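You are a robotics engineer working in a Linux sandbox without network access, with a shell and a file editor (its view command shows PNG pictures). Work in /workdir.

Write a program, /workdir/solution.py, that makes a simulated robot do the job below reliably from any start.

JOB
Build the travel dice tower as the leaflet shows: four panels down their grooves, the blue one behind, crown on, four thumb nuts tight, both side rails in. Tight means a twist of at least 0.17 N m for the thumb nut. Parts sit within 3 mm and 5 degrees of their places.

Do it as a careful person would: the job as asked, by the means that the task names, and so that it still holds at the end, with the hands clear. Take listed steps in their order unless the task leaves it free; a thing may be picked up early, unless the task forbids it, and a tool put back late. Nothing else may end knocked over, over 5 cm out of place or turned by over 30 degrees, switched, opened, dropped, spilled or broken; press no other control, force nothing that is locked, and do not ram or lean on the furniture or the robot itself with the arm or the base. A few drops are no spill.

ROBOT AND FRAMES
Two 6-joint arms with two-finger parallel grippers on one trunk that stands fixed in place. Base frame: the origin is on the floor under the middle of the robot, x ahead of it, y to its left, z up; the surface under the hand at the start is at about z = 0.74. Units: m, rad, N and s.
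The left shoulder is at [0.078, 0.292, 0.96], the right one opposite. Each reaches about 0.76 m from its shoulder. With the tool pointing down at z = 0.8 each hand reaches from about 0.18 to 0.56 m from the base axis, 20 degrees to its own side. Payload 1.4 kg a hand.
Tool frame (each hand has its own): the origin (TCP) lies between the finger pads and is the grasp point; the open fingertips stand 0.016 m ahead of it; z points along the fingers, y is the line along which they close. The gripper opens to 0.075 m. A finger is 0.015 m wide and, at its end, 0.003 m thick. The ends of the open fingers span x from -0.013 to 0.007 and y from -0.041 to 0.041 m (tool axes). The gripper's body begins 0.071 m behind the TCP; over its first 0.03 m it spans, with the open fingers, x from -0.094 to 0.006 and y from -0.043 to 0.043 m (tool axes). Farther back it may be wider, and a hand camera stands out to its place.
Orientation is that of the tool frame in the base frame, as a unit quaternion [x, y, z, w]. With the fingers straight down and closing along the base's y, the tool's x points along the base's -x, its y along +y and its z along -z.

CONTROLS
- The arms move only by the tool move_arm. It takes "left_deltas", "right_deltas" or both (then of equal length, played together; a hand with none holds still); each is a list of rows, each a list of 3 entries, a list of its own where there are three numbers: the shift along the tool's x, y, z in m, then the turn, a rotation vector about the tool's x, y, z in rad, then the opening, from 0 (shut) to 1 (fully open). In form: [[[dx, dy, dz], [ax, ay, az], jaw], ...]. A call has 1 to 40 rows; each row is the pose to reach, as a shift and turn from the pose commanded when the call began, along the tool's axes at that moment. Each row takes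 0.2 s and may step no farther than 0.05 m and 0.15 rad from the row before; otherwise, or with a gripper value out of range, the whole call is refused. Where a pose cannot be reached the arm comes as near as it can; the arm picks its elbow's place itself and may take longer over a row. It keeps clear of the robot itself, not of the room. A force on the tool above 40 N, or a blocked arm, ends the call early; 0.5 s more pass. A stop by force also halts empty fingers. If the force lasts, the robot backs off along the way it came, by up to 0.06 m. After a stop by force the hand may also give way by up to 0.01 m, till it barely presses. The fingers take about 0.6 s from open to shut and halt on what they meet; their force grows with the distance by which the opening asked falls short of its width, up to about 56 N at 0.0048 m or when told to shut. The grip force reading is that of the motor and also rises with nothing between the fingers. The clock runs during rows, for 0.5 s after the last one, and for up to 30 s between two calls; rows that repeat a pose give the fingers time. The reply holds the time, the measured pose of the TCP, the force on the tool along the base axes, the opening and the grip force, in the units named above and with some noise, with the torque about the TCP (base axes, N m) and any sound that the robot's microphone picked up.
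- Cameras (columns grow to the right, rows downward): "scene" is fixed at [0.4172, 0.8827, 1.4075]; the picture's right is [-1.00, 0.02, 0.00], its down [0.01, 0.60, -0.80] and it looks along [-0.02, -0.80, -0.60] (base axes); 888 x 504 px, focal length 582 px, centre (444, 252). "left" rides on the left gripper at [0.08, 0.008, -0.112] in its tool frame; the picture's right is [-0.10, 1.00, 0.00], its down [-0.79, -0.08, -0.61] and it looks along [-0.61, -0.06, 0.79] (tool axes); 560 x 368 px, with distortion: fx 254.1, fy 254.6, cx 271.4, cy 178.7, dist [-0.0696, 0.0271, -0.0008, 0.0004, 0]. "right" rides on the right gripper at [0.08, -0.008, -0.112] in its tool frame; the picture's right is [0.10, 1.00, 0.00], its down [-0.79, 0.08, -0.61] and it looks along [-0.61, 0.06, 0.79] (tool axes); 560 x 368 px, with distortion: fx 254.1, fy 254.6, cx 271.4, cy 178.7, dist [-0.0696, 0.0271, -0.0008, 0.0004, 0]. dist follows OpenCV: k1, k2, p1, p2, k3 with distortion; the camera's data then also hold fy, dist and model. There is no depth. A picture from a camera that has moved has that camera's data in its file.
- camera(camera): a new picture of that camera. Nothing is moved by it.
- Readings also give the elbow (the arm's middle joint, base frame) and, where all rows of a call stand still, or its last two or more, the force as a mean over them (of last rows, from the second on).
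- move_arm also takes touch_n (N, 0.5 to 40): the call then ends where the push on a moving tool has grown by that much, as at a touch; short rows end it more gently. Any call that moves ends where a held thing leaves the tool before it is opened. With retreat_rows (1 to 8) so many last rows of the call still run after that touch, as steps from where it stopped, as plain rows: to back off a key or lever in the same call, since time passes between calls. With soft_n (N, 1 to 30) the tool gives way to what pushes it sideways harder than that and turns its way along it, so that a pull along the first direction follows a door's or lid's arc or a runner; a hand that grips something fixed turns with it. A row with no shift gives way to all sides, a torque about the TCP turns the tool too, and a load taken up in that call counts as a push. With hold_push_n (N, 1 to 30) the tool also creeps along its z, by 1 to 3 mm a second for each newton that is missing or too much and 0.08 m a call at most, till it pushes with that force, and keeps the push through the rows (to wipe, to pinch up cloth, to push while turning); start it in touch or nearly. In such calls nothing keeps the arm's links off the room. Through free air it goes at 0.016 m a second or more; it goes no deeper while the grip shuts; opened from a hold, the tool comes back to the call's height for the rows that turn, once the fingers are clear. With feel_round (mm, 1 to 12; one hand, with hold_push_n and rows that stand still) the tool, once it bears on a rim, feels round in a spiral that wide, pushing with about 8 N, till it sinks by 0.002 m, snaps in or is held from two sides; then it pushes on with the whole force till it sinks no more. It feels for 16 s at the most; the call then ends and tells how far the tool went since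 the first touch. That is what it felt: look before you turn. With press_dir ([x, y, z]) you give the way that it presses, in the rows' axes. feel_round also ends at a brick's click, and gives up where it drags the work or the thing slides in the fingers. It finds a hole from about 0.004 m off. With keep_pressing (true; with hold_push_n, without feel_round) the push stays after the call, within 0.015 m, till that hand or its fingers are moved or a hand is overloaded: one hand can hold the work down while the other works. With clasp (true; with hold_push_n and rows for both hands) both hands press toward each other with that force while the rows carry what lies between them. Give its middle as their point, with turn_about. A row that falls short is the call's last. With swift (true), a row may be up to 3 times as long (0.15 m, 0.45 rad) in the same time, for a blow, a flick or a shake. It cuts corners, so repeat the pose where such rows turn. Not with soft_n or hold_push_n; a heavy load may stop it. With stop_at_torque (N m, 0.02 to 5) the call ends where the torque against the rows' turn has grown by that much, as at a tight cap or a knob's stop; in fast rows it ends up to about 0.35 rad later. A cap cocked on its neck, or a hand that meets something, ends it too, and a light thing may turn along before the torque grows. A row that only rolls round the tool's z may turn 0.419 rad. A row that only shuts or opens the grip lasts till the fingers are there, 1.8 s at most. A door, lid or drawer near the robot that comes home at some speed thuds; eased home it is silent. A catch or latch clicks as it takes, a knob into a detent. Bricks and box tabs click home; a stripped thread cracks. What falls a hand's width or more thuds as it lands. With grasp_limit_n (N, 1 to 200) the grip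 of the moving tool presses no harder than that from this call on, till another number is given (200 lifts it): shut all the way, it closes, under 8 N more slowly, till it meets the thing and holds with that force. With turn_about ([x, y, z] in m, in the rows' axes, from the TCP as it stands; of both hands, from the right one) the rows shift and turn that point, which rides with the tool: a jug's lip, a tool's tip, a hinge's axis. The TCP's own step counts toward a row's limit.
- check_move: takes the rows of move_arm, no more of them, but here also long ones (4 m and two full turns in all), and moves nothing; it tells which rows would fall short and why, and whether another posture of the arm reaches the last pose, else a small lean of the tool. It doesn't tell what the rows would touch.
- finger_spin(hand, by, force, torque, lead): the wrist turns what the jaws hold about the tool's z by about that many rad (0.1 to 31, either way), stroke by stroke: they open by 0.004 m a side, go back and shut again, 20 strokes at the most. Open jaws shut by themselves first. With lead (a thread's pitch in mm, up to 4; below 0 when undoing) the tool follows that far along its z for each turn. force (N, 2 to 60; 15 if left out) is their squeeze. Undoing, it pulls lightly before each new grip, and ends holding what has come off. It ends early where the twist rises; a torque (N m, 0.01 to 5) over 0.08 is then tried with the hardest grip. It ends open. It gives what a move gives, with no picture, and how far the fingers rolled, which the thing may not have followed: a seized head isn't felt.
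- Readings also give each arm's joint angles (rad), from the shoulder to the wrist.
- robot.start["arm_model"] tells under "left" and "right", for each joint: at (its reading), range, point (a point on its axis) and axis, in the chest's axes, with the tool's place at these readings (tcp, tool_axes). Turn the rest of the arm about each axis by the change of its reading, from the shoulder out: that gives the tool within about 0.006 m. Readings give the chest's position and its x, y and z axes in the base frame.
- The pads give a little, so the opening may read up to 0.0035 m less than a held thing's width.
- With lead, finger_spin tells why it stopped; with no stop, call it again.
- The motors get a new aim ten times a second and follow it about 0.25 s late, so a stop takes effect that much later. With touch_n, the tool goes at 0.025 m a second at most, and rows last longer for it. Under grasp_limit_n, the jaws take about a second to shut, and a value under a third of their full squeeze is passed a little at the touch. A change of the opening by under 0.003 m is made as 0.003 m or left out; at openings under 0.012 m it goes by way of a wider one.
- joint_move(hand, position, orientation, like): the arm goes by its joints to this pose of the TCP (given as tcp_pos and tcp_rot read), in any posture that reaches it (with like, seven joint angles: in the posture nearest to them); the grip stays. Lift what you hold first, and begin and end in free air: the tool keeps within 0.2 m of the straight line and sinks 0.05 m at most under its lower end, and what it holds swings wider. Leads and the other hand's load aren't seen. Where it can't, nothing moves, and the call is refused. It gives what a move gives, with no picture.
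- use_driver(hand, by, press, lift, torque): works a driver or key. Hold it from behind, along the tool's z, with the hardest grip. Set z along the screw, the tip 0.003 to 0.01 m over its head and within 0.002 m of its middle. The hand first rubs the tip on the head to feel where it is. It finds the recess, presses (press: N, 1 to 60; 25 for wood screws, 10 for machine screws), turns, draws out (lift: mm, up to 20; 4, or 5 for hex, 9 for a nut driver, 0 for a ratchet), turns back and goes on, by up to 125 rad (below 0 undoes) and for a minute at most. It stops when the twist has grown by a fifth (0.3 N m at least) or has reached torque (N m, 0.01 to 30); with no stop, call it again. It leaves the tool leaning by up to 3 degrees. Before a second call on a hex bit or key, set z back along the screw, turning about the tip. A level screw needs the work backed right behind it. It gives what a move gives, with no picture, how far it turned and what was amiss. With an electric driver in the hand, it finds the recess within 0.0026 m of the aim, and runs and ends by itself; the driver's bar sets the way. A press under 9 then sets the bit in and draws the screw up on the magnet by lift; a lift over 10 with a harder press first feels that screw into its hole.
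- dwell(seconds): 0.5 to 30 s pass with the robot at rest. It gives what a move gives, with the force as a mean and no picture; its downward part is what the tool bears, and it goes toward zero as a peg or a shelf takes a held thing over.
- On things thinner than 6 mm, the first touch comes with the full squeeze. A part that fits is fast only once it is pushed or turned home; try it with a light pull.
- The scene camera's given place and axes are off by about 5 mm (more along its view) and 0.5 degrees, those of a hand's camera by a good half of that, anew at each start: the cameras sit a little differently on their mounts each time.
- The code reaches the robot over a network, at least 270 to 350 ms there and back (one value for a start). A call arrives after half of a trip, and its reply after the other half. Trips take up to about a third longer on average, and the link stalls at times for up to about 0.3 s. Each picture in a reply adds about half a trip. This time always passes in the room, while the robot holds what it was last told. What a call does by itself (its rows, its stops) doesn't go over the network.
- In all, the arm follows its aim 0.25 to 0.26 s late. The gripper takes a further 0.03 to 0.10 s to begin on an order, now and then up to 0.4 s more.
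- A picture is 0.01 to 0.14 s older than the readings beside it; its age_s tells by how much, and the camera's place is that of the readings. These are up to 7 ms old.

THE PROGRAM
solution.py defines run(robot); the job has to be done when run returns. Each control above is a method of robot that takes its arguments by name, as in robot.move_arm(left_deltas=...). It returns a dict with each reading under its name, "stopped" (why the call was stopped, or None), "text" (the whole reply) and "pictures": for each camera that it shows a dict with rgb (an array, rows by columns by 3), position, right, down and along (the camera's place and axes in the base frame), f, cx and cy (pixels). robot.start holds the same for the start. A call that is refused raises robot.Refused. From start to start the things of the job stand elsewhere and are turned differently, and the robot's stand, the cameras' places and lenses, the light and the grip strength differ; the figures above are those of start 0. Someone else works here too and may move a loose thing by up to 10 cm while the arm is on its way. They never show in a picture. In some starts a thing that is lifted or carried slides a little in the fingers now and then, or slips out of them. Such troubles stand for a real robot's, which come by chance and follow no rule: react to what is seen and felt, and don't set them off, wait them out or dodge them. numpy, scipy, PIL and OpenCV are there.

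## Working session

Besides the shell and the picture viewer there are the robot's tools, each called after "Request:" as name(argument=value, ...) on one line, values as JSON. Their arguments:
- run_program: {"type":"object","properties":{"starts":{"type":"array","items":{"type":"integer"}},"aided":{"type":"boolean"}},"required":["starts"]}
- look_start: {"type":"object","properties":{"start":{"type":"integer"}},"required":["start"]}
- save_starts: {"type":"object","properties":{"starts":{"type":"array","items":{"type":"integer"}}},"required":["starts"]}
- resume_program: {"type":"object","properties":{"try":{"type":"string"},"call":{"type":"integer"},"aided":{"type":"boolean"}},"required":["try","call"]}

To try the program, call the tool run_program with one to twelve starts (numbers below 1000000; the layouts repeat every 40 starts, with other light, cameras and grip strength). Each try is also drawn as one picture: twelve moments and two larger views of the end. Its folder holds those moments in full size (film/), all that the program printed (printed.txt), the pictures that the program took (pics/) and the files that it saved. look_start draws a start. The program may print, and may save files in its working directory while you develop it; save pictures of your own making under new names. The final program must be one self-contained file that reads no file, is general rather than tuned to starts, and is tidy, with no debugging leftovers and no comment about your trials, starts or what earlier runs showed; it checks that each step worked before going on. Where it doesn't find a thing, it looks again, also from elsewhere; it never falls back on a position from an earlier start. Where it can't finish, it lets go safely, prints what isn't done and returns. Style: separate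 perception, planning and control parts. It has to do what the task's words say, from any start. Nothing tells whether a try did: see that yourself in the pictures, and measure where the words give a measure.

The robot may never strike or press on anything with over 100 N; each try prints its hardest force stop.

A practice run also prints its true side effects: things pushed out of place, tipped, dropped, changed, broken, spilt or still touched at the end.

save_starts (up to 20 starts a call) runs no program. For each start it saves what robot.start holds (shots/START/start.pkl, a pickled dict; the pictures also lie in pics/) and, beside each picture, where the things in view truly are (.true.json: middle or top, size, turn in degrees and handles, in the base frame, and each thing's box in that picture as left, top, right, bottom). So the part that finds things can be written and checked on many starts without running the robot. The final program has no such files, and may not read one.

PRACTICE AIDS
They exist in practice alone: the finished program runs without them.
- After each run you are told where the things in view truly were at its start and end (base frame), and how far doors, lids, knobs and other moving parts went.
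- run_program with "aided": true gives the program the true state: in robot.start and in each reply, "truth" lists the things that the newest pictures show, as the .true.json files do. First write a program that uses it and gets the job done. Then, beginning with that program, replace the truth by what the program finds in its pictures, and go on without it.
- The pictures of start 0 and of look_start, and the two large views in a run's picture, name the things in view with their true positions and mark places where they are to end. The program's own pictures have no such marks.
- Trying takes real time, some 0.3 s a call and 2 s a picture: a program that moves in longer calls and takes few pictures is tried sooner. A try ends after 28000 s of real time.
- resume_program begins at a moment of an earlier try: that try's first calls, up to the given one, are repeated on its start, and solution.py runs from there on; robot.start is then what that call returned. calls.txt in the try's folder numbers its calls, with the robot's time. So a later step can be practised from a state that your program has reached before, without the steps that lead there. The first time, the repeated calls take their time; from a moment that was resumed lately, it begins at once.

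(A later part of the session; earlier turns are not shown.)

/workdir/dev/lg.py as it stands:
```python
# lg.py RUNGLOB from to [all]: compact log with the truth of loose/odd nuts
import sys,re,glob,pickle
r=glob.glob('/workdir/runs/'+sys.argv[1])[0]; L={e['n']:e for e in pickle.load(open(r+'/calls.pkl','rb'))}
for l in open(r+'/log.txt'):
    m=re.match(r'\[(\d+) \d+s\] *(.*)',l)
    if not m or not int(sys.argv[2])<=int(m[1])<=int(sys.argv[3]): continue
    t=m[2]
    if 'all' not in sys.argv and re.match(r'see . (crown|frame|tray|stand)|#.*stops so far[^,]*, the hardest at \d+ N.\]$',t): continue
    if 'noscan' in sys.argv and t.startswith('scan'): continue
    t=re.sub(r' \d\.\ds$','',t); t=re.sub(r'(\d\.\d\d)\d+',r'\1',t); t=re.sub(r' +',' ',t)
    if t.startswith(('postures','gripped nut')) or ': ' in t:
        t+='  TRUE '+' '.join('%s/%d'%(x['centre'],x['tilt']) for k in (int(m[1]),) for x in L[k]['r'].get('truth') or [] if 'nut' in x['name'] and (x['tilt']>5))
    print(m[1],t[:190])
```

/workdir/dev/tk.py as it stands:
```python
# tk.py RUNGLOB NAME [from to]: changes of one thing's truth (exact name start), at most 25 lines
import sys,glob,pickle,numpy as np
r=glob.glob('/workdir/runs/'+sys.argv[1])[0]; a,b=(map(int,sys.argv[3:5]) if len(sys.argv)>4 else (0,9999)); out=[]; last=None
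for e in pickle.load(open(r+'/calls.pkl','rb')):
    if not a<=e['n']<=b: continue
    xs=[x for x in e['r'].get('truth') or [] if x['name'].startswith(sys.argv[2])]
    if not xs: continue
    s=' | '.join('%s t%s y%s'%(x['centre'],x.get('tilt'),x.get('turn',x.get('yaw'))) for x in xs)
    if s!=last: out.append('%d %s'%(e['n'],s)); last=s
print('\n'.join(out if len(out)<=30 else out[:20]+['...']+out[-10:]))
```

View /workdir/v/m.png

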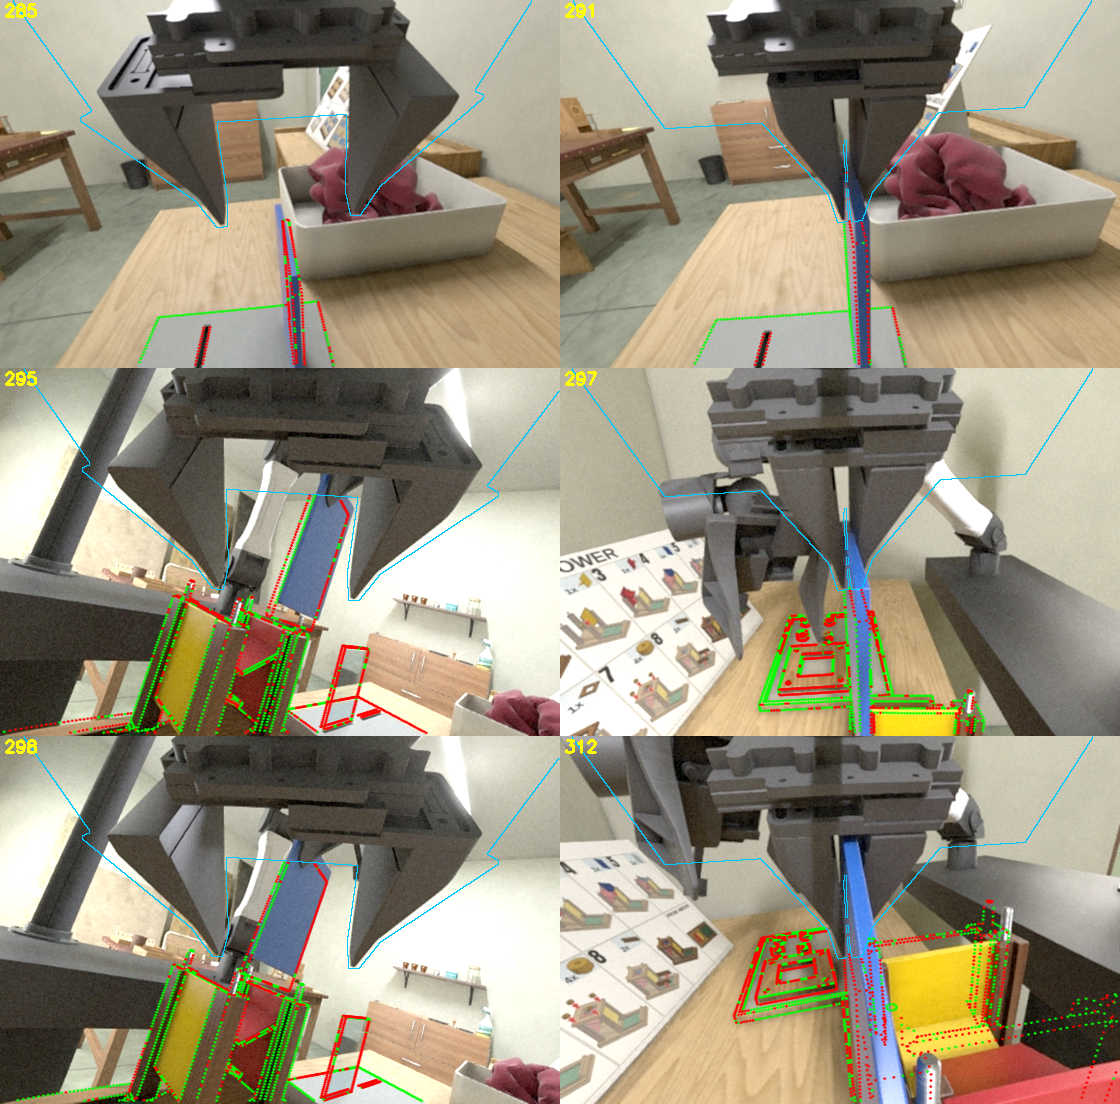

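```bash
cd /workdir && python dev/lg.py 033_start189 225 520 noscan | cut -c1-150 | grep -v "tray\|stand\|steer" | awk '/nut 2/||/watch/||/TRUE/||/=====/||/seated/||/postures/' | head -70; python dev/tk.py 033_start189 "thumb" 270 420 | cut -c1-170 | tail -30
```

```text
231 watch [ 0.77 -0.82 9.23 -0.00 0.00 0.00] doubt 1.48
234 watch [ 1.88 -1.34 8.49 -0.00 0.00 0.00] doubt 0.79
238 watch [ 0.69 0.51 4.16 -0.00 -0.00 -0.00 ] doubt 0.63
246 watch [ 2.56 0.16 14.09 -0.01 -0.00 0.00] doubt 0.54
254 watch [ 1.76 0.24 12.19 -0.00 -0.00 0.00] doubt 0.59
263 seated [-0.00 -0.00 0.00 -0.00 0.00 -2.61 ] 6.19 0.00
263 ===== fit the nut 2
265 see r nut 2 True (0.41 n65 c0.6 s3) moved 0.2 0.0
270 gripped nut 2 0.02 [-0.00 -0.00 -0.00 0.00 -0.00 0.00]  TRUE 
272 see r nut 2 True (0.49 n54 c0.6 s4) moved 1.4 1.7
275 see r nut 2 True (0.50 n54 c0.7 s1) moved 0.3 0.1
276 see l nut 2 True (0.50 n40 c1.0 s3) moved 1.1 0.2
276 watch [-0.50 0.43 6.12 0.00 -0.00 0.01] doubt 1.16
278 see r nut 2 True (0.51 n54 c0.7 s1) moved 0.2 0.2
279 see l nut 2 True (0.66 n43 c1.0 s8) moved 2.8 0.2
279 watch [-0.50 -1.99 7.10 0.00 0.00 0.01] doubt 0.49
282 see r nut 2 True (0.39 n54 c0.7 s0) (0.59 n55 c1.0 s253) moved 4.2 15.5
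283 see l nut 2 False (0.38 n39 c1.0 s1) moved 0.0 0.0
283 watch [ 0.36 -3.69 0.09 0.00 0.00 0.27] doubt 2.62
284 see r nut 2 True (0.49 n57 c1.0 s2) moved 0.3 0.7
285 see l nut 2 False (0.36 n34 c1.0 s8) moved 0.0 0.0
285 watch [ 0.45 -3.53 -0.17 0.00 0.00 0.28 ] doubt 2.15
286 fit the nut 2: the nut 2 is not seen well enough over its seat  TRUE 
291 see r nut 2 True (0.56 n56 c1.0 s2) moved 0.6 0.3
292 see l nut 2 False (0.18 n40 c0.9 s0) moved 0.0 0.0
292 watch [ 1.02 3.80 15.84 -0.00 0.00 0.00] doubt 1.99
294 see r nut 2 True (0.53 n56 c1.0 s0) moved 0.3 0.1
295 see l nut 2 False (0.33 n47 c0.8 s8) moved 0.0 0.0
295 watch [ 1.10 4.12 15.51 -0.00 -0. 0.01] doubt 1.86
297 see r nut 2 True (0.54 n56 c1.0 s1) moved 0.3 0.1
298 see l nut 2 False (0.31 n38 c1.0 s1) moved 0.0 0.0
298 watch [ 1.06 4.44 15.08 -0.00 -0.00 0.01] doubt 1.75
298 fit the nut 2: the nut 2 cannot be seen well enough over the frame  TRUE [0.351, 0.163, 0.939]/14
304 see r nut 2 True (0.50 n56 c1.0 s1) moved 0.3 0.1
305 see l nut 2 False (0.18 n46 c0.9 s1) moved 0.0 0.0
305 watch [-1.21 -0.35 4.30 0.00 0.00 0.01] doubt 1.68
307 see r nut 2 True (0.45 n57 c1.0 s1) moved 0.4 0.0
308 see l nut 2 False (0.31 n38 c1.0 s1) moved 0.0 0.0
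308 watch [-1.03 -0.90 4.59 0.00 0.00 0.01] doubt 1.60
310 see r nut 2 True (0.56 n56 c1.0 s1) moved 0.4 0.0
311 see l nut 2 False (0.17 n27 c1.0 s1) moved 0.0 0.0
311 watch [-0.95 -1.45 4.93 0.00 0.00 0.01] doubt 1.53
315 see r nut 2 True (0.55 n56 c1.0 s2) moved 0.3 0.0
316 see l nut 2 False (0.21 n24 c0.9 s0) moved 0.0 0.0
316 watch [ 0.76 -0.51 6.15 -0.00 -0.00 -0.00] doubt 1.48
323 see r nut 2 True (0.47 n56 c1.0 s1) moved 0.2 0.0
324 see l nut 2 False (0.22 n18 c1.0 s0) moved 0.0 0.0
324 watch [-0.86 1.34 11.95 -0.00 0.00 0.00] doubt 1.43
330 see r nut 2 True (0.41 n56 c1.0 s1) moved 0.2 0.0
331 see l nut 2 False (0.17 n20 c1.0 s0) moved 0.0 0.0
331 watch [ 0.14 0.34 13.02 -0.00 -0.00 0.00] doubt 1.39
362 # 362 move_arm ['heard: thud']  TRUE [0.627, 0.197, 0.747]/180
364 see l nut 2 False (0.09 n38 c0.0 s1) moved 0.0 0.0
365 see r nut 2 False (0.08 n64 c0.0 s5) moved 0.0 0.0
367 see l nut 2 False (0.08 n70 c0.0 s1) moved 0.0 0.0
369 see l nut 2 False (0.10 n64 c0.0 s16) moved 0.0 0.0
371 see l nut 2 False (0.37 n52 c0.6 s27) moved 0.0 0.0
371 fit the nut 2: the nut 2 is not seen in its place  TRUE [0.627, 0.197, 0.747]/180
379 see l nut 2 False (0.11 n73 c0.0 s2) moved 0.0 0.0
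381 see l nut 2 False (0.12 n47 c0.0 s10) moved 0.0 0.0
383 see r nut 2 False (0.04 n64 c0.0 s2) moved 0.0 0.0
385 see r nut 2 False (0.04 n58 c0.0 s0) moved 0.0 0.0
421 fit the nut 2: not found: nut 2  TRUE [0.627, 0.197, 0.747]/180
429 see l nut 2 False (0.10 n72 c0.0 s7) moved 0.0 0.0
431 see l nut 2 False (0.13 n67 c0.0 s1) moved 0.0 0.0
433 see r nut 2 False (0.07 n75 c0.0 s2) moved 0.0 0.0
435 see r nut 2 False (0.05 n69 c0.0 s0) moved 0.0 0.0
473 postures 3 94.83 61.60 3  TRUE [0.627, 0.197, 0.747]/180
473 see l nut 2 True (0.75 n84 c1.0 s2) moved 1.6 0.0
475 see l nut 2 True (0.73 n83 c1.0 s2) moved 1.2 0.0
271 [0.261, 0.159, 0.918] t0 y-43.0 | [0.528, -0.312, 0.753] t0 y-166.0 | [0.456, -0.268, 0.783] t1 y-91.0 | [0.457, -0.324, 0.753] t0 y-91.0
273 [0.261, 0.159, 0.918] t0 y-43.0 | [0.528, -0.312, 0.753] t0 y-166.0 | [0.35, 0.158, 0.927] t2 y-92.0 | [0.457, -0.324, 0.753] t0 y-91.0
280 [0.261, 0.159, 0.918] t0 y-43.0 | [0.528, -0.312, 0.753] t0 y-166.0 | [0.352, 0.161, 0.929] t2 y-92.0 | [0.457, -0.324, 0.753] t0 y-91.0
281 [0.261, 0.159, 0.918] t0 y-43.0 | [0.528, -0.312, 0.753] t0 y-166.0 | [0.351, 0.159, 0.923] t2 y-92.0 | [0.457, -0.324, 0.753] t0 y-91.0
286 [0.261, 0.159, 0.918] t0 y-43.0 | [0.528, -0.312, 0.753] t0 y-166.0 | [0.351, 0.158, 0.931] t2 y-92.0 | [0.457, -0.324, 0.753] t0 y-91.0
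287 [0.261, 0.159, 0.918] t0 y-43.0 | [0.528, -0.312, 0.753] t0 y-166.0 | [0.351, 0.159, 0.932] t2 y-92.0 | [0.457, -0.324, 0.753] t0 y-91.0
289 [0.261, 0.159, 0.918] t0 y-43.0 | [0.528, -0.312, 0.753] t0 y-166.0 | [0.351, 0.163, 0.94] t14 y-92.0 | [0.457, -0.324, 0.753] t0 y-91.0
290 [0.261, 0.159, 0.918] t0 y-43.0 | [0.528, -0.312, 0.753] t0 y-166.0 | [0.351, 0.163, 0.939] t14 y-92.0 | [0.457, -0.324, 0.753] t0 y-91.0
302 [0.261, 0.159, 0.918] t0 y-43.0 | [0.528, -0.312, 0.753] t0 y-166.0 | [0.349, 0.158, 0.928] t14 y-92.0 | [0.457, -0.324, 0.753] t0 y-91.0
306 [0.261, 0.159, 0.918] t0 y-43.0 | [0.528, -0.312, 0.753] t0 y-166.0 | [0.35, 0.158, 0.928] t14 y-92.0 | [0.457, -0.324, 0.753] t0 y-91.0
312 [0.261, 0.159, 0.918] t0 y-43.0 | [0.528, -0.312, 0.753] t0 y-166.0 | [0.351, 0.159, 0.931] t15 y-92.0 | [0.457, -0.324, 0.753] t0 y-91.0
313 [0.261, 0.159, 0.918] t0 y-43.0 | [0.528, -0.312, 0.753] t0 y-166.0 | [0.351, 0.159, 0.93] t15 y-92.0 | [0.457, -0.324, 0.753] t0 y-91.0
317 [0.261, 0.159, 0.918] t0 y-43.0 | [0.528, -0.312, 0.753] t0 y-166.0 | [0.351, 0.159, 0.928] t15 y-92.0 | [0.457, -0.324, 0.753] t0 y-91.0
318 [0.261, 0.159, 0.918] t0 y-43.0 | [0.528, -0.312, 0.753] t0 y-166.0 | [0.351, 0.159, 0.927] t15 y-92.0 | [0.457, -0.324, 0.753] t0 y-91.0
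319 [0.261, 0.159, 0.918] t0 y-43.0 | [0.528, -0.312, 0.753] t0 y-166.0 | [0.352, 0.161, 0.922] t15 y-92.0 | [0.457, -0.324, 0.753] t0 y-91.0
320 [0.261, 0.159, 0.918] t0 y-43.0 | [0.528, -0.312, 0.753] t0 y-166.0 | [0.355, 0.162, 0.923] t16 y-161.0 | [0.457, -0.324, 0.753] t0 y-91.0
321 [0.261, 0.159, 0.918] t0 y-43.0 | [0.528, -0.312, 0.753] t0 y-166.0 | [0.353, 0.16, 0.926] t15 y-161.0 | [0.457, -0.324, 0.753] t0 y-91.0
322 [0.261, 0.159, 0.918] t0 y-43.0 | [0.528, -0.312, 0.753] t0 y-166.0 | [0.35, 0.161, 0.935] t15 y-92.0 | [0.457, -0.324, 0.753] t0 y-91.0
325 [0.261, 0.159, 0.918] t0 y-43.0 | [0.528, -0.312, 0.753] t0 y-166.0 | [0.35, 0.159, 0.927] t15 y-92.0 | [0.457, -0.324, 0.753] t0 y-91.0
...
352 [0.261, 0.159, 0.918] t0 y-43.0 | [0.528, -0.312, 0.753] t0 y-166.0 | [0.349, 0.159, 0.921] t15 y-161.0 | [0.457, -0.324, 0.753] t0 y-91.0
353 [0.261, 0.159, 0.918] t0 y-43.0 | [0.528, -0.312, 0.753] t0 y-166.0 | [0.349, 0.159, 0.926] t15 y-160.0 | [0.457, -0.324, 0.753] t0 y-91.0
354 [0.261, 0.159, 0.918] t0 y-43.0 | [0.528, -0.312, 0.753] t0 y-166.0 | [0.353, 0.159, 0.937] t15 y-92.0 | [0.457, -0.324, 0.753] t0 y-91.0
355 [0.261, 0.159, 0.918] t0 y-43.0 | [0.528, -0.312, 0.753] t0 y-166.0 | [0.353, 0.16, 0.928] t15 y-92.0 | [0.457, -0.324, 0.753] t0 y-91.0
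356 [0.261, 0.159, 0.918] t0 y-43.0 | [0.528, -0.312, 0.753] t0 y-166.0 | [0.352, 0.16, 0.925] t15 y-92.0 | [0.457, -0.324, 0.753] t0 y-91.0
358 [0.261, 0.159, 0.918] t0 y-43.0 | [0.528, -0.312, 0.753] t0 y-166.0 | [0.354, 0.162, 0.923] t16 y-92.0 | [0.457, -0.324, 0.753] t0 y-91.0
359 [0.261, 0.159, 0.918] t0 y-43.0 | [0.528, -0.312, 0.753] t0 y-166.0 | [0.358, 0.159, 0.92] t16 y-162.0 | [0.457, -0.324, 0.753] t0 y-91.0
360 [0.261, 0.159, 0.918] t0 y-43.0 | [0.528, -0.312, 0.753] t0 y-166.0 | [0.354, 0.158, 0.923] t15 y-161.0 | [0.457, -0.324, 0.753] t0 y-91.0
361 [0.261, 0.159, 0.918] t0 y-43.0 | [0.528, -0.312, 0.753] t0 y-166.0 | [0.355, 0.161, 0.924] t16 y-162.0 | [0.457, -0.324, 0.753] t0 y-91.0
362 [0.261, 0.159, 0.918] t0 y-43.0 | [0.528, -0.312, 0.753] t0 y-166.0 | [0.627, 0.197, 0.747] t180 y-14.0 | [0.457, -0.324, 0.753] t0 y-91.0
```

```bash
cd /workdir; wc -l src/*; ls runs | tail -20
```

```text
   129 src/10_geometry.py
   112 src/20_arm.py
   266 src/30_shapes.py
   237 src/40_vision.py
   415 src/50_world.py
   583 src/60_planning.py
   141 src/70_control.py
   747 src/80_job.py
  2630 total
031_start72
031_start74
031_start76
031_start77
032_start16005
032_start19022
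032_start20030
032_start23038
033_start160
033_start162
033_start167
033_start168
033_start172
033_start176
033_start181
033_start188
033_start189
033_start190
033_start195
033_start198
```

```bash
cd /workdir; cat src/50_world.py
```

```text
def sd6(sideways, up, tilt, yaw):
    """Standard deviations of a pose: two in mm, two in degrees."""
    return np.array([sideways * MM, sideways * MM, up * MM] + [math.radians(a) for a in (tilt, tilt, yaw)])


def sd_in_pads(slide, pitch):
    """The same for a thing between the pads: it slides (mm) and turns (degrees) along them."""
    return np.r_[slide * MM, 0.4 * MM, slide * MM, np.radians([0.6, pitch, 0.6])]


class Thing:
    """A part of the scene. T is its pose in its parent: another thing, a hand or (None) the room."""

    def __init__(self, shape, block, period, opaque):
        self.shape, self.block, self.period, self.opaque = shape, block, period, opaque
        self.merit = 0.35 if not opaque else 0.5 if period else 0.4
        self.parent = self.T = self.last_seen = self.taken_from = None


class World:
    """A Kalman filter over the poses of all things and over what the arms' readings get wrong."""

    PLAY = np.array([2.5, 2.0, 2.0, 2.5, 3.0, 4.0]) * 1e-3
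    ARM_DOUBT = {'base': sd6(5, 5, 0.8, 0.2), 'zero': np.full(6, 0.03), 'play': PLAY, 'sag': np.array([1e-3, 4e-3]),
                 'tool': sd6(0.7, 0.7, 0.15, 0.15), 'mount': np.r_[2 * MM, 2 * MM, 4 * MM, np.full(3, 0.005)]}
    MODEL_DOUBT = np.diag(sd6(0.15, 0.15, 0.06, 0.06) ** 2)
    NUT_DEPTH_DOUBT = 0.025  # the share by which so small a thing's distance may be misjudged

    def __init__(self, start):
        self.rng = np.random.default_rng(0)
        self.x, self.P, self.blocks, self.things = np.zeros(0), np.zeros((0, 0)), {}, {}
        self.q, self.mount, self.opening, self.latest = {}, {}, {}, {}
        self.table_edge, self.charted, self.whim = None, False, 0.0
        for hand in SIDE:
            for name, sd in self.ARM_DOUBT.items():
                self.blocks[hand, name] = self._grow(sd)
            self.x[self.blocks[hand, 'sag']] = 0.5e-3, 10e-3
            self.q[hand] = np.delete(start['arm_model'][hand]['at'], 2)
            self.mount[hand] = inv(links(hand, self.q[hand])[6]) @ View(hand, start['pictures'][hand]).read_pose
            self.opening[hand] = start[hand + '_grip_width']
        self.fingers = finger_shape()
        kinds = [('frame', frame_shape(), 360), ('stand', stand_shape(), 360), ('tray', tray_shape(), 180),
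                 ('crown', crown_shape(), 90)]
        kinds += [(name, panel_shape(name), 360 if name in PANEL_RAMP else 180) for name in PANELS]
        kinds += [(name, nut_shape(), 0) for name in NUTS] + [(name, rail_shape(), 180) for name in RAILS]
        for name, shape, period in kinds:
            self.things[name] = Thing(shape, self._grow(np.ones(6)), math.radians(period), name != 'clear')
        for name in PANELS:
            self.put(name, 'stand', IN_STAND[name], sd6(0.5, 0.2, 0.5, 0.3))

    def _grow(self, sd):
        n = len(self.x)
        self.x = np.r_[self.x, np.zeros(len(sd))]
        self.P = np.pad(self.P, (0, len(sd)))
        self.P[n:, n:] = np.diag(sd ** 2)
        return slice(n, len(self.x))

    # -- the arms

    def _value(self, hand, name):
        return self.x[self.blocks[hand, name]]

    def _joint_errors(self, hand, q):
        return (self._value(hand, 'zero') + self._value(hand, 'play')
                + gravity_torques(hand, q) * np.repeat(self._value(hand, 'sag'), 3))

    def chain(self, hand, q):
        """The true poses of the links and the tool at these joint readings."""
        chain = links(hand, q + self._joint_errors(hand, q), shoulder(hand) @ twist(self._value(hand, 'base')))
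        return chain[:6] + [chain[6] @ twist(self._value(hand, 'tool'))]

    def joints_for(self, hand, T):
        """The joint readings at which the tool truly has these poses, and the reach left over."""
        base = shoulder(hand) @ twist(self._value(hand, 'base'))
        q, slack = solve_joints(hand, shoulder(hand) @ inv(base) @ T @ inv(twist(self._value(hand, 'tool'))))
        q = q - self._joint_errors(hand, q - self._value(hand, 'zero'))
        return q, np.minimum(slack, slack_of(q))

    def _arm(self, hand):
        """The true tool pose, and its derivative by the state."""
        chain, torque = self.chain(hand, self.q[hand]), gravity_torques(hand, self.q[hand])
        sag = np.column_stack([torque * (np.arange(6) < 3), torque * (np.arange(6) >= 3)])
        axes = np.array(joint_axes(hand, chain))
        screws = np.hstack([np.cross([T[:3, 3] for T in chain[:6]], axes), axes]).T
        J = np.zeros((6, len(self.x)))
        for name, block in [('base', adjoint(shoulder(hand))), ('zero', screws), ('play', screws),
                            ('sag', screws @ sag), ('tool', adjoint(chain[6]))]:
            J[:, self.blocks[hand, name]] = block
        return chain[6], J

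    def camera_in_tool(self, hand):
        return self.mount[hand] @ twist(self._value(hand, 'mount'))

    def note_joints(self, hand, q, detour=0.0):
        """New readings. The play in the joints is forgotten as the arm moves."""
        way = max(np.linalg.norm(q - self.q[hand]), detour)
        keep = math.exp(-way / 0.6 - 0.1 * min(way / 0.02, 1))
        block = self.blocks[hand, 'play']
        self.x[block] *= keep
        self.P[block] *= keep
        self.P[:, block] *= keep
        self.P[block, block] += np.diag(self.PLAY ** 2) * (1 - keep ** 2)
        self.q[hand] = q

    # -- the things

    def locate(self, name):
        """The pose of a thing or tool in the room, and its derivative (a twist of the room) by the state."""
        if name is None:
            return np.eye(4), np.zeros((6, len(self.x)))
        if name in SIDE:
            return self._arm(name)
        thing = self.things[name]
        T, J = self.locate(thing.parent)
        T = T @ thing.T
        J[:, thing.block] = adjoint(T)
        return T, J

    def pose(self, name):
        return self.locate(name)[0]

    def relative(self, name, to):
        return inv(self.pose(to)) @ self.pose(name)

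    def known(self):
        return [name for name in self.things if self.root(name) not in self.things]

    def root(self, name):
        """What a thing's pose hangs on: a hand, None (the room), or a thing whose place is not known."""
        while name in self.things and self.things[name].T is not None:
            name = self.things[name].parent
        return name

    def base(self, name):
        """The thing that another stands on or in and moves with; else that one itself."""
        while self.things[name].parent in self.things:
            name = self.things[name].parent
        return name

    def put(self, name, parent, T, sd):
        """Starts a thing anew at a pose in its parent."""
        thing = self.things[name]
        thing.parent, thing.T = parent, T
        self.P[thing.block], self.P[:, thing.block] = 0, 0
        self.loosen(name, sd)

    def spread(self, name, sd):
        """The covariance for deviations in the parent's axes: about a thing's middle or, if it is held, the tool."""
        thing = self.things[name]
        about = adjoint(inv(thing.T) if thing.parent in SIDE else pose(thing.T[:3, :3].T, thing.shape.middle))
        return about @ np.diag(sd ** 2) @ about.T

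    def loosen(self, name, sd):
        block = self.things[name].block
        self.P[block, block] += self.spread(name, sd)

    def forget(self, name, remember=True):
        thing = self.things[name]
        if remember and name in self.known():
            thing.last_seen = self.pose(name)
        thing.parent = thing.T = None

    def on(self, holder):
        return [name for name, thing in self.things.items() if thing.parent == holder]

    def doubt(self, name, to, point):
        """The standard deviation (m) of where a point of one thing lies in another."""
        (T, J), (_, J_to) = self.locate(name), self.locate(to)
        J = (adjoint(inv(T @ pose(None, point))) @ (J - J_to))[:3]
        return math.sqrt(np.linalg.eigvalsh(J @ self.P @ J.T)[-1])

    # -- pictures

    def view(self, hand, picture):
        view = View(hand, picture)
        self.note_joints(hand, solve_joints(hand, view.read_pose @ inv(self.mount[hand]))[0])
        view.mask_gripper(inv(self.camera_in_tool(hand)), self.opening[hand])
        self.latest[hand] = view
        return view

    def camera(self, hand):
        T, J = self.locate(hand)
        T = T @ self.camera_in_tool(hand)
        J[:, self.blocks[hand, 'mount']] = adjoint(T)
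        return T, J

    def expect(self, hand, name):
        """A thing's pose in a hand's camera, its derivative by the state and its covariance."""
        (camera, J_camera), (T, J) = self.camera(hand), self.locate(name)
        J = adjoint(inv(T)) @ (J - J_camera)
        return inv(camera) @ T, J, J @ self.P @ J.T + self.MODEL_DOUBT

    def screens(self, hand, but=(), frame=None):
        """All that can hide things from a hand's camera, as one solid."""
        other, into = OTHER[hand], np.eye(4) if frame is None else inv(frame)
        boxes = gripper_boxes(self.opening[other], into @ self.pose(other))
        for name in self.known():
            if name not in but and self.things[name].opaque:
                boxes += self.things[name].shape.placed(into @ self.pose(name))
        return Solid(boxes)

    def in_sight(self, hand, P):
        """Whether these points show in a hand's latest picture."""
        camera = self.camera(hand)[0]
        return self.latest[hand].shows(apply(inv(camera), P)) & ~self.screens(hand).hides(camera[:3, 3], P)

    def fitter(self, view, name, shape=None):
        others = self.screens(view.hand, [name], self.camera(view.hand)[0])
        return Fit(view, shape or self.things[name].shape, others, self.rng)

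    def sight(self, view, name, extra=None, tries=2):
        """Looks for a thing near where it is expected; `extra` is how far its base may have moved."""
        C, _, cov = self.expect(view.hand, name)
        if extra is not None:
            into = adjoint(self.relative(self.base(name), name))
            cov = cov + into @ self.spread(self.base(name), extra) @ into.T
        return self.fitter(view, name).best(C, cov, tries)

    def _blind_spot(self, hand, name, C):
        """What edges tell badly: a nut's distance, and how a panel seen edge-on sits along the pads."""
        if name in PANELS and self.things[name].parent == hand:
            return self.spread(name, sd_in_pads(6, 6) * (1, 0, 1, 0, 1, 0))
        ray = np.r_[inv(C)[:3, 3], 0, 0, 0] * self.NUT_DEPTH_DOUBT * (name in NUTS)
        return np.outer(ray, ray)

    def _innovation(self, hand, name, sighting):
        C, J, _ = self.expect(hand, name)
        H = sighting.information
        scale = np.linalg.inv(np.eye(6) + H @ (self.MODEL_DOUBT + self._blind_spot(hand, name, C)))
        pull = scale @ (H @ untwist(inv(C) @ sighting.C) + sighting.gradient)
        return J, scale @ H, pull

    def surprise(self, hand, name, sighting):
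        """How far a sighting lies from what was expected (chi square)."""
        J, H, pull = self._innovation(hand, name, sighting)
        gain = np.linalg.solve(np.eye(6) + H @ J @ self.P @ J.T, pull)
        return float(gain @ np.linalg.lstsq(H, pull, rcond=1e-9)[0])

    def accept(self, hand, name, sighting):
        J, H, pull = self._innovation(hand, name, sighting)
        PJ = self.P @ J.T
        K = PJ @ np.linalg.inv(np.eye(6) + H @ J @ PJ)
        self.x += K @ pull
        self.P -= K @ H @ PJ.T
        self.P = (self.P + self.P.T) / 2
        for name in self.known():
            thing = self.things[name]
            thing.T = thing.T @ twist(self.x[thing.block])
            self.x[thing.block] = 0

    def learn_mount(self, hand, picture):
        """Finds the camera's true place on the hand from the open fingers in its picture."""
        view = View(hand, picture)
        C, block = inv(self.camera_in_tool(hand)), self.blocks[hand, 'mount']
        J = np.zeros((6, len(self.x)))
        J[:, block] = -adjoint(inv(C))
        seen = Fit(view, self.fingers, Solid([]), self.rng).best(C, J @ self.P @ J.T + 4 * self.MODEL_DOUBT, tries=3)
        if seen is None or seen.matched < 0.7:
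            return False
        H = 0.5 * seen.information
        PJ = self.P @ J.T
        K = PJ @ np.linalg.inv(np.eye(6) + H @ J @ PJ)
        self.x += K @ (H @ untwist(inv(C) @ seen.C) + 0.5 * seen.gradient)
        self.P -= K @ H @ PJ.T
        return True

    def recognise(self, view, name, wider=()):
        """Corrects a thing's pose from a view. True: seen. False: missing. None: it can't show."""
        thing = self.things[name]
        if self.fitter(view, name).outline(self.expect(view.hand, name)[0])[4].sum() < (18 if name in NUTS else 25):
            return None
        for extra in (None, *wider):
            seen = self.sight(view, name, extra)
            if seen is None or seen.merit() < thing.merit + 0.08 * (extra is not None):
                continue
            if self.surprise(view.hand, name, seen) > 40:
                if not wider:
                    continue
                self.loosen(self.base(name), wider[0] if extra is None else extra)
            if self.surprise(view.hand, name, seen) < 60:
                self.accept(view.hand, name, seen)
                return True
        return False

    def solid(self, names):
        return Solid(b for name in self.known() if name in names for b in self.things[name].shape.placed(self.pose(name)))

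    def ground(self, name, spots):
        """The height of what a thing would stand on at these spots."""
        levels = TABLE + np.array([0, TRAY_FLOOR, BASE_TOP, STAND_TOP, POST_TOP + CROWN_HEIGHT]) * MM
        under = spots[:, None] * (1, 1, 0) + np.outer(levels - MM, (0, 0, 1))
        bearers = () if name in BASES else BASES + ('crown',) * (name in NUTS)
        return np.where(self.solid(bearers).distance(under) < 0, levels, TABLE).max(1)

    def scan(self, view, name, centre, reach, shape=None, keep=4, near_yaw=None, lean=POSTURES[0], propped=False):
        """Sightings of a thing within reach of a point, at rest in the pose `lean`; `propped`: only roughly so."""
        fit = self.fitter(view, name, shape)
        shape, period = fit.shape, self.things[name].period if abs(lean[2, 2]) > 0.99 else 2 * math.pi
        camera, J_camera = self.camera(view.hand)
        step = np.clip(shape.radius / 8, 5 * MM, 14 * MM)
        offsets = np.arange(-reach, reach + 1e-9, step)
        spots = lattice(centre[0] + offsets, centre[1] + offsets, [TABLE])
        spots[:, 2] = self.ground(name, spots)
        body = apply(lean, np.vstack([shape.middle, (shape.corners + shape.middle) / 2]))
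        spots = spots[view.shows(apply(inv(camera), spots[:, None] + body)).mean(1) > 0.3]
        spots = spots[self.screens(view.hand, [name]).distance(spots + body[0]) > 0.5 * shape.extent.min()]
        if not len(spots):
            return []
        places, scores = [], []
        for yaw in np.linspace(0, period, max(1, int(period * shape.radius / step / 1.3)), endpoint=False):
            if near_yaw is not None and abs(wrap(yaw - near_yaw, period)) > 1.2:
                continue
            typical = inv(camera) @ flat(*spots.mean(0), yaw) @ lean
            scores.append(Fit(view, shape, Solid([]), self.rng).scores(
                typical, inv(camera) @ flat(*spots.T, yaw) @ lean, 2.5 if step < 9 * MM else 4, 70))
            places.append(np.column_stack([spots, np.full(len(spots), yaw)]))
        places, scores, found = np.vstack(places), np.concatenate(scores), []
        sd = sd6(0.7 * step / MM, *((10, 7) if propped else (0.5, 0.2)), math.degrees(0.7 * step / shape.radius))
        pivot = pose(None, body[0] * propped)
        for _ in range(keep):
            place = places[scores.argmax()]
            scores[(np.linalg.norm(places[:, :2] - place[:2], axis=1) < max(3 * step, 0.025))
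                   & (np.abs(wrap(places[:, 3] - place[3], period or 1)) < 0.35)] = -1
            T, about = flat(*place), adjoint(inv(lean) @ pivot)
            J = (adjoint(inv(T @ pivot)) @ J_camera) * np.array([0, 0, 1, 1, 1, 0])[:, None]
            cov = about @ (J @ self.P @ J.T + np.diag(sd ** 2)) @ about.T
            seen = fit.best(inv(camera) @ T @ lean, cov)
            if seen and seen.merit() > 0.3:
                found.append(max(seen, fit.best(seen.C, 0.2 * cov) or seen, key=Sighting.merit))
        return sorted(found, key=Sighting.merit, reverse=True)

    def at_rest(self, hand, name, sighting):
        """The pose of rest in the room that a sighting tells."""
        T = self.camera(hand)[0] @ sighting.C
        L = level(T)
        return flat(L[0, 3], L[1, 3], self.ground(name, L[None, :3, 3])[0], yaw_of(L)) @ POSTURES[posture_of(T)]

    def adopt(self, hand, name, sighting):
        """Takes a sighting of a thing at rest as its first."""
        self.put(name, None, self.at_rest(hand, name, sighting), sd6(30, 0.3, 0.1, 10))
        self.accept(hand, name, sighting)

    def rests_seen(self, view, name, middle):
        """The poses of rest that a view allows for a nut near a point, each with its evidence."""
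        return [(self.at_rest(view.hand, name, seen), seen.evidence()) for posture, lean in enumerate(POSTURES)
                for seen in self.scan(view, name, middle, 0.02, keep=5 if posture in TILTED else 2, lean=lean)]

    def spot_fittings(self, view, names, centre, reach, leads):
        """Searches a view for the missing ones of these like parts.

        Two views have to agree on each; `leads` holds the poses that only one has shown so far.
        """
        missing, thing, fresh = [name for name in names if name not in self.known()], self.things[names[0]], []
        may_have_fallen = names == NUTS and any(self.things[name].last_seen is not None for name in missing)
        found = [seen for lean in (POSTURES if may_have_fallen else POSTURES[:1]) if missing
                 for seen in self.scan(view, missing[0], centre, reach, keep=4 + 2 * len(names), lean=lean)]
        for seen in sorted(found, key=Sighting.merit, reverse=True):
            T = level(self.at_rest(view.hand, names[0], seen))
            foot = apply(T, thing.shape.points * (0.8, 0.8, 0) + (0, 0, 4 * MM))
            if (not missing or seen.merit() < (0.42 if names == NUTS else 0.56) or seen.colour < 0.6
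                    or (self.solid(self.things).distance(foot) < 0.5 * MM).mean() > 0.05):
                continue
            if any(apart(T, L)[0] < 6 * MM and abs(wrap(yaw_of(T) - yaw_of(L), thing.period or 0.1)) < 0.1 for L in leads):
                self.adopt(view.hand, missing.pop(0), seen)
            else:
                fresh.append(T)
        taken = self.solid(self.things)
        leads[:] = [L for L in fresh + leads if taken.distance(apply(L, thing.shape.middle)) > 3 * MM]

    def spot_fallen(self, view, name, centre):
        """Takes the best sighting of a part that may lie or lean in any way as its first; False if there is none."""
        shape, camera = self.things[name].shape, self.camera(view.hand)[0]
        bases, parts = self.solid(BASES), self.solid(PANELS + FITTINGS)
        least = 0.8 - 4 * self.whim if name in RAILS else 0.55  # other wooden edges look much like a rail
        unexplained = view.without(np.vstack([self.fitter(view, other).outline(self.expect(view.hand, other)[0])[2]
                                              for other in self.known()]))
        found = [seen for lean in leanings(name, shape)
                 for seen in self.scan(unexplained, name, centre, 0.14, keep=1 + (name not in PANEL_RAMP), lean=lean, propped=True)]
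        for seen in sorted(found, key=Sighting.evidence, reverse=True):
            T = camera @ seen.C
            P = apply(T, shape.points)
            taken = (bases.distance(P) < -4 * MM) | (parts.distance(P) < 4 * MM)
            free = taken.mean() < 0.22 and bases.distance((T @ shape.boxes[0][0])[:3, 3]) > 0
            if seen.merit() > least and seen.colour > 0.5 and P[:, 2].min() > TABLE - 0.012 and free:
                upside_down = T[2, 2] < 0 and name not in PANEL_RAMP
                self.put(name, None, T @ end_for_end(shape) if upside_down else T, sd6(8, 8, 5, 5))
                return self.recognise(view, name)
        return False

    def find_table_edge(self, view, front, y):
        """Follows the wood from the things' front toward the robot, as far as it shows."""
        into, edge = inv(self.camera(view.hand)[0]), front
        for x in np.arange(front, 0.15, -3 * MM):
            P = lattice([x], y + np.linspace(-0.15, 0.15, 30), [TABLE + MM])
            P = apply(into, P[self.in_sight(view.hand, P)])
            if len(P) >= 6 and view.sample(view.colour('wood'), view.project(P)).mean() > 0.5:
                edge = x
            elif edge - x > 0.015:
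                break
        self.table_edge = min(edge, self.table_edge or edge)


def weigh_rests(views):
    """From the rests that several views allow: the likeliest, its evidence, and that of the best that lies otherwise."""
    def alike(A, B):
        return A[:3, 2] @ B[:3, 2] > 0.87
    rests = [T for view in views for T, _ in view]
    weights = [sum(max([weight for B, weight in view if alike(A, B)], default=0) for view in views) for A in rests]
    if not rests:
        return None, 0, 0
    best = rests[np.argmax(weights)]
    clearest = max((entry for view in views for entry in view if alike(best, entry[0])), key=lambda entry: entry[1])[0]
    return clearest, max(weights), max([weight for T, weight in zip(rests, weights) if not alike(best, T)], default=0)
```

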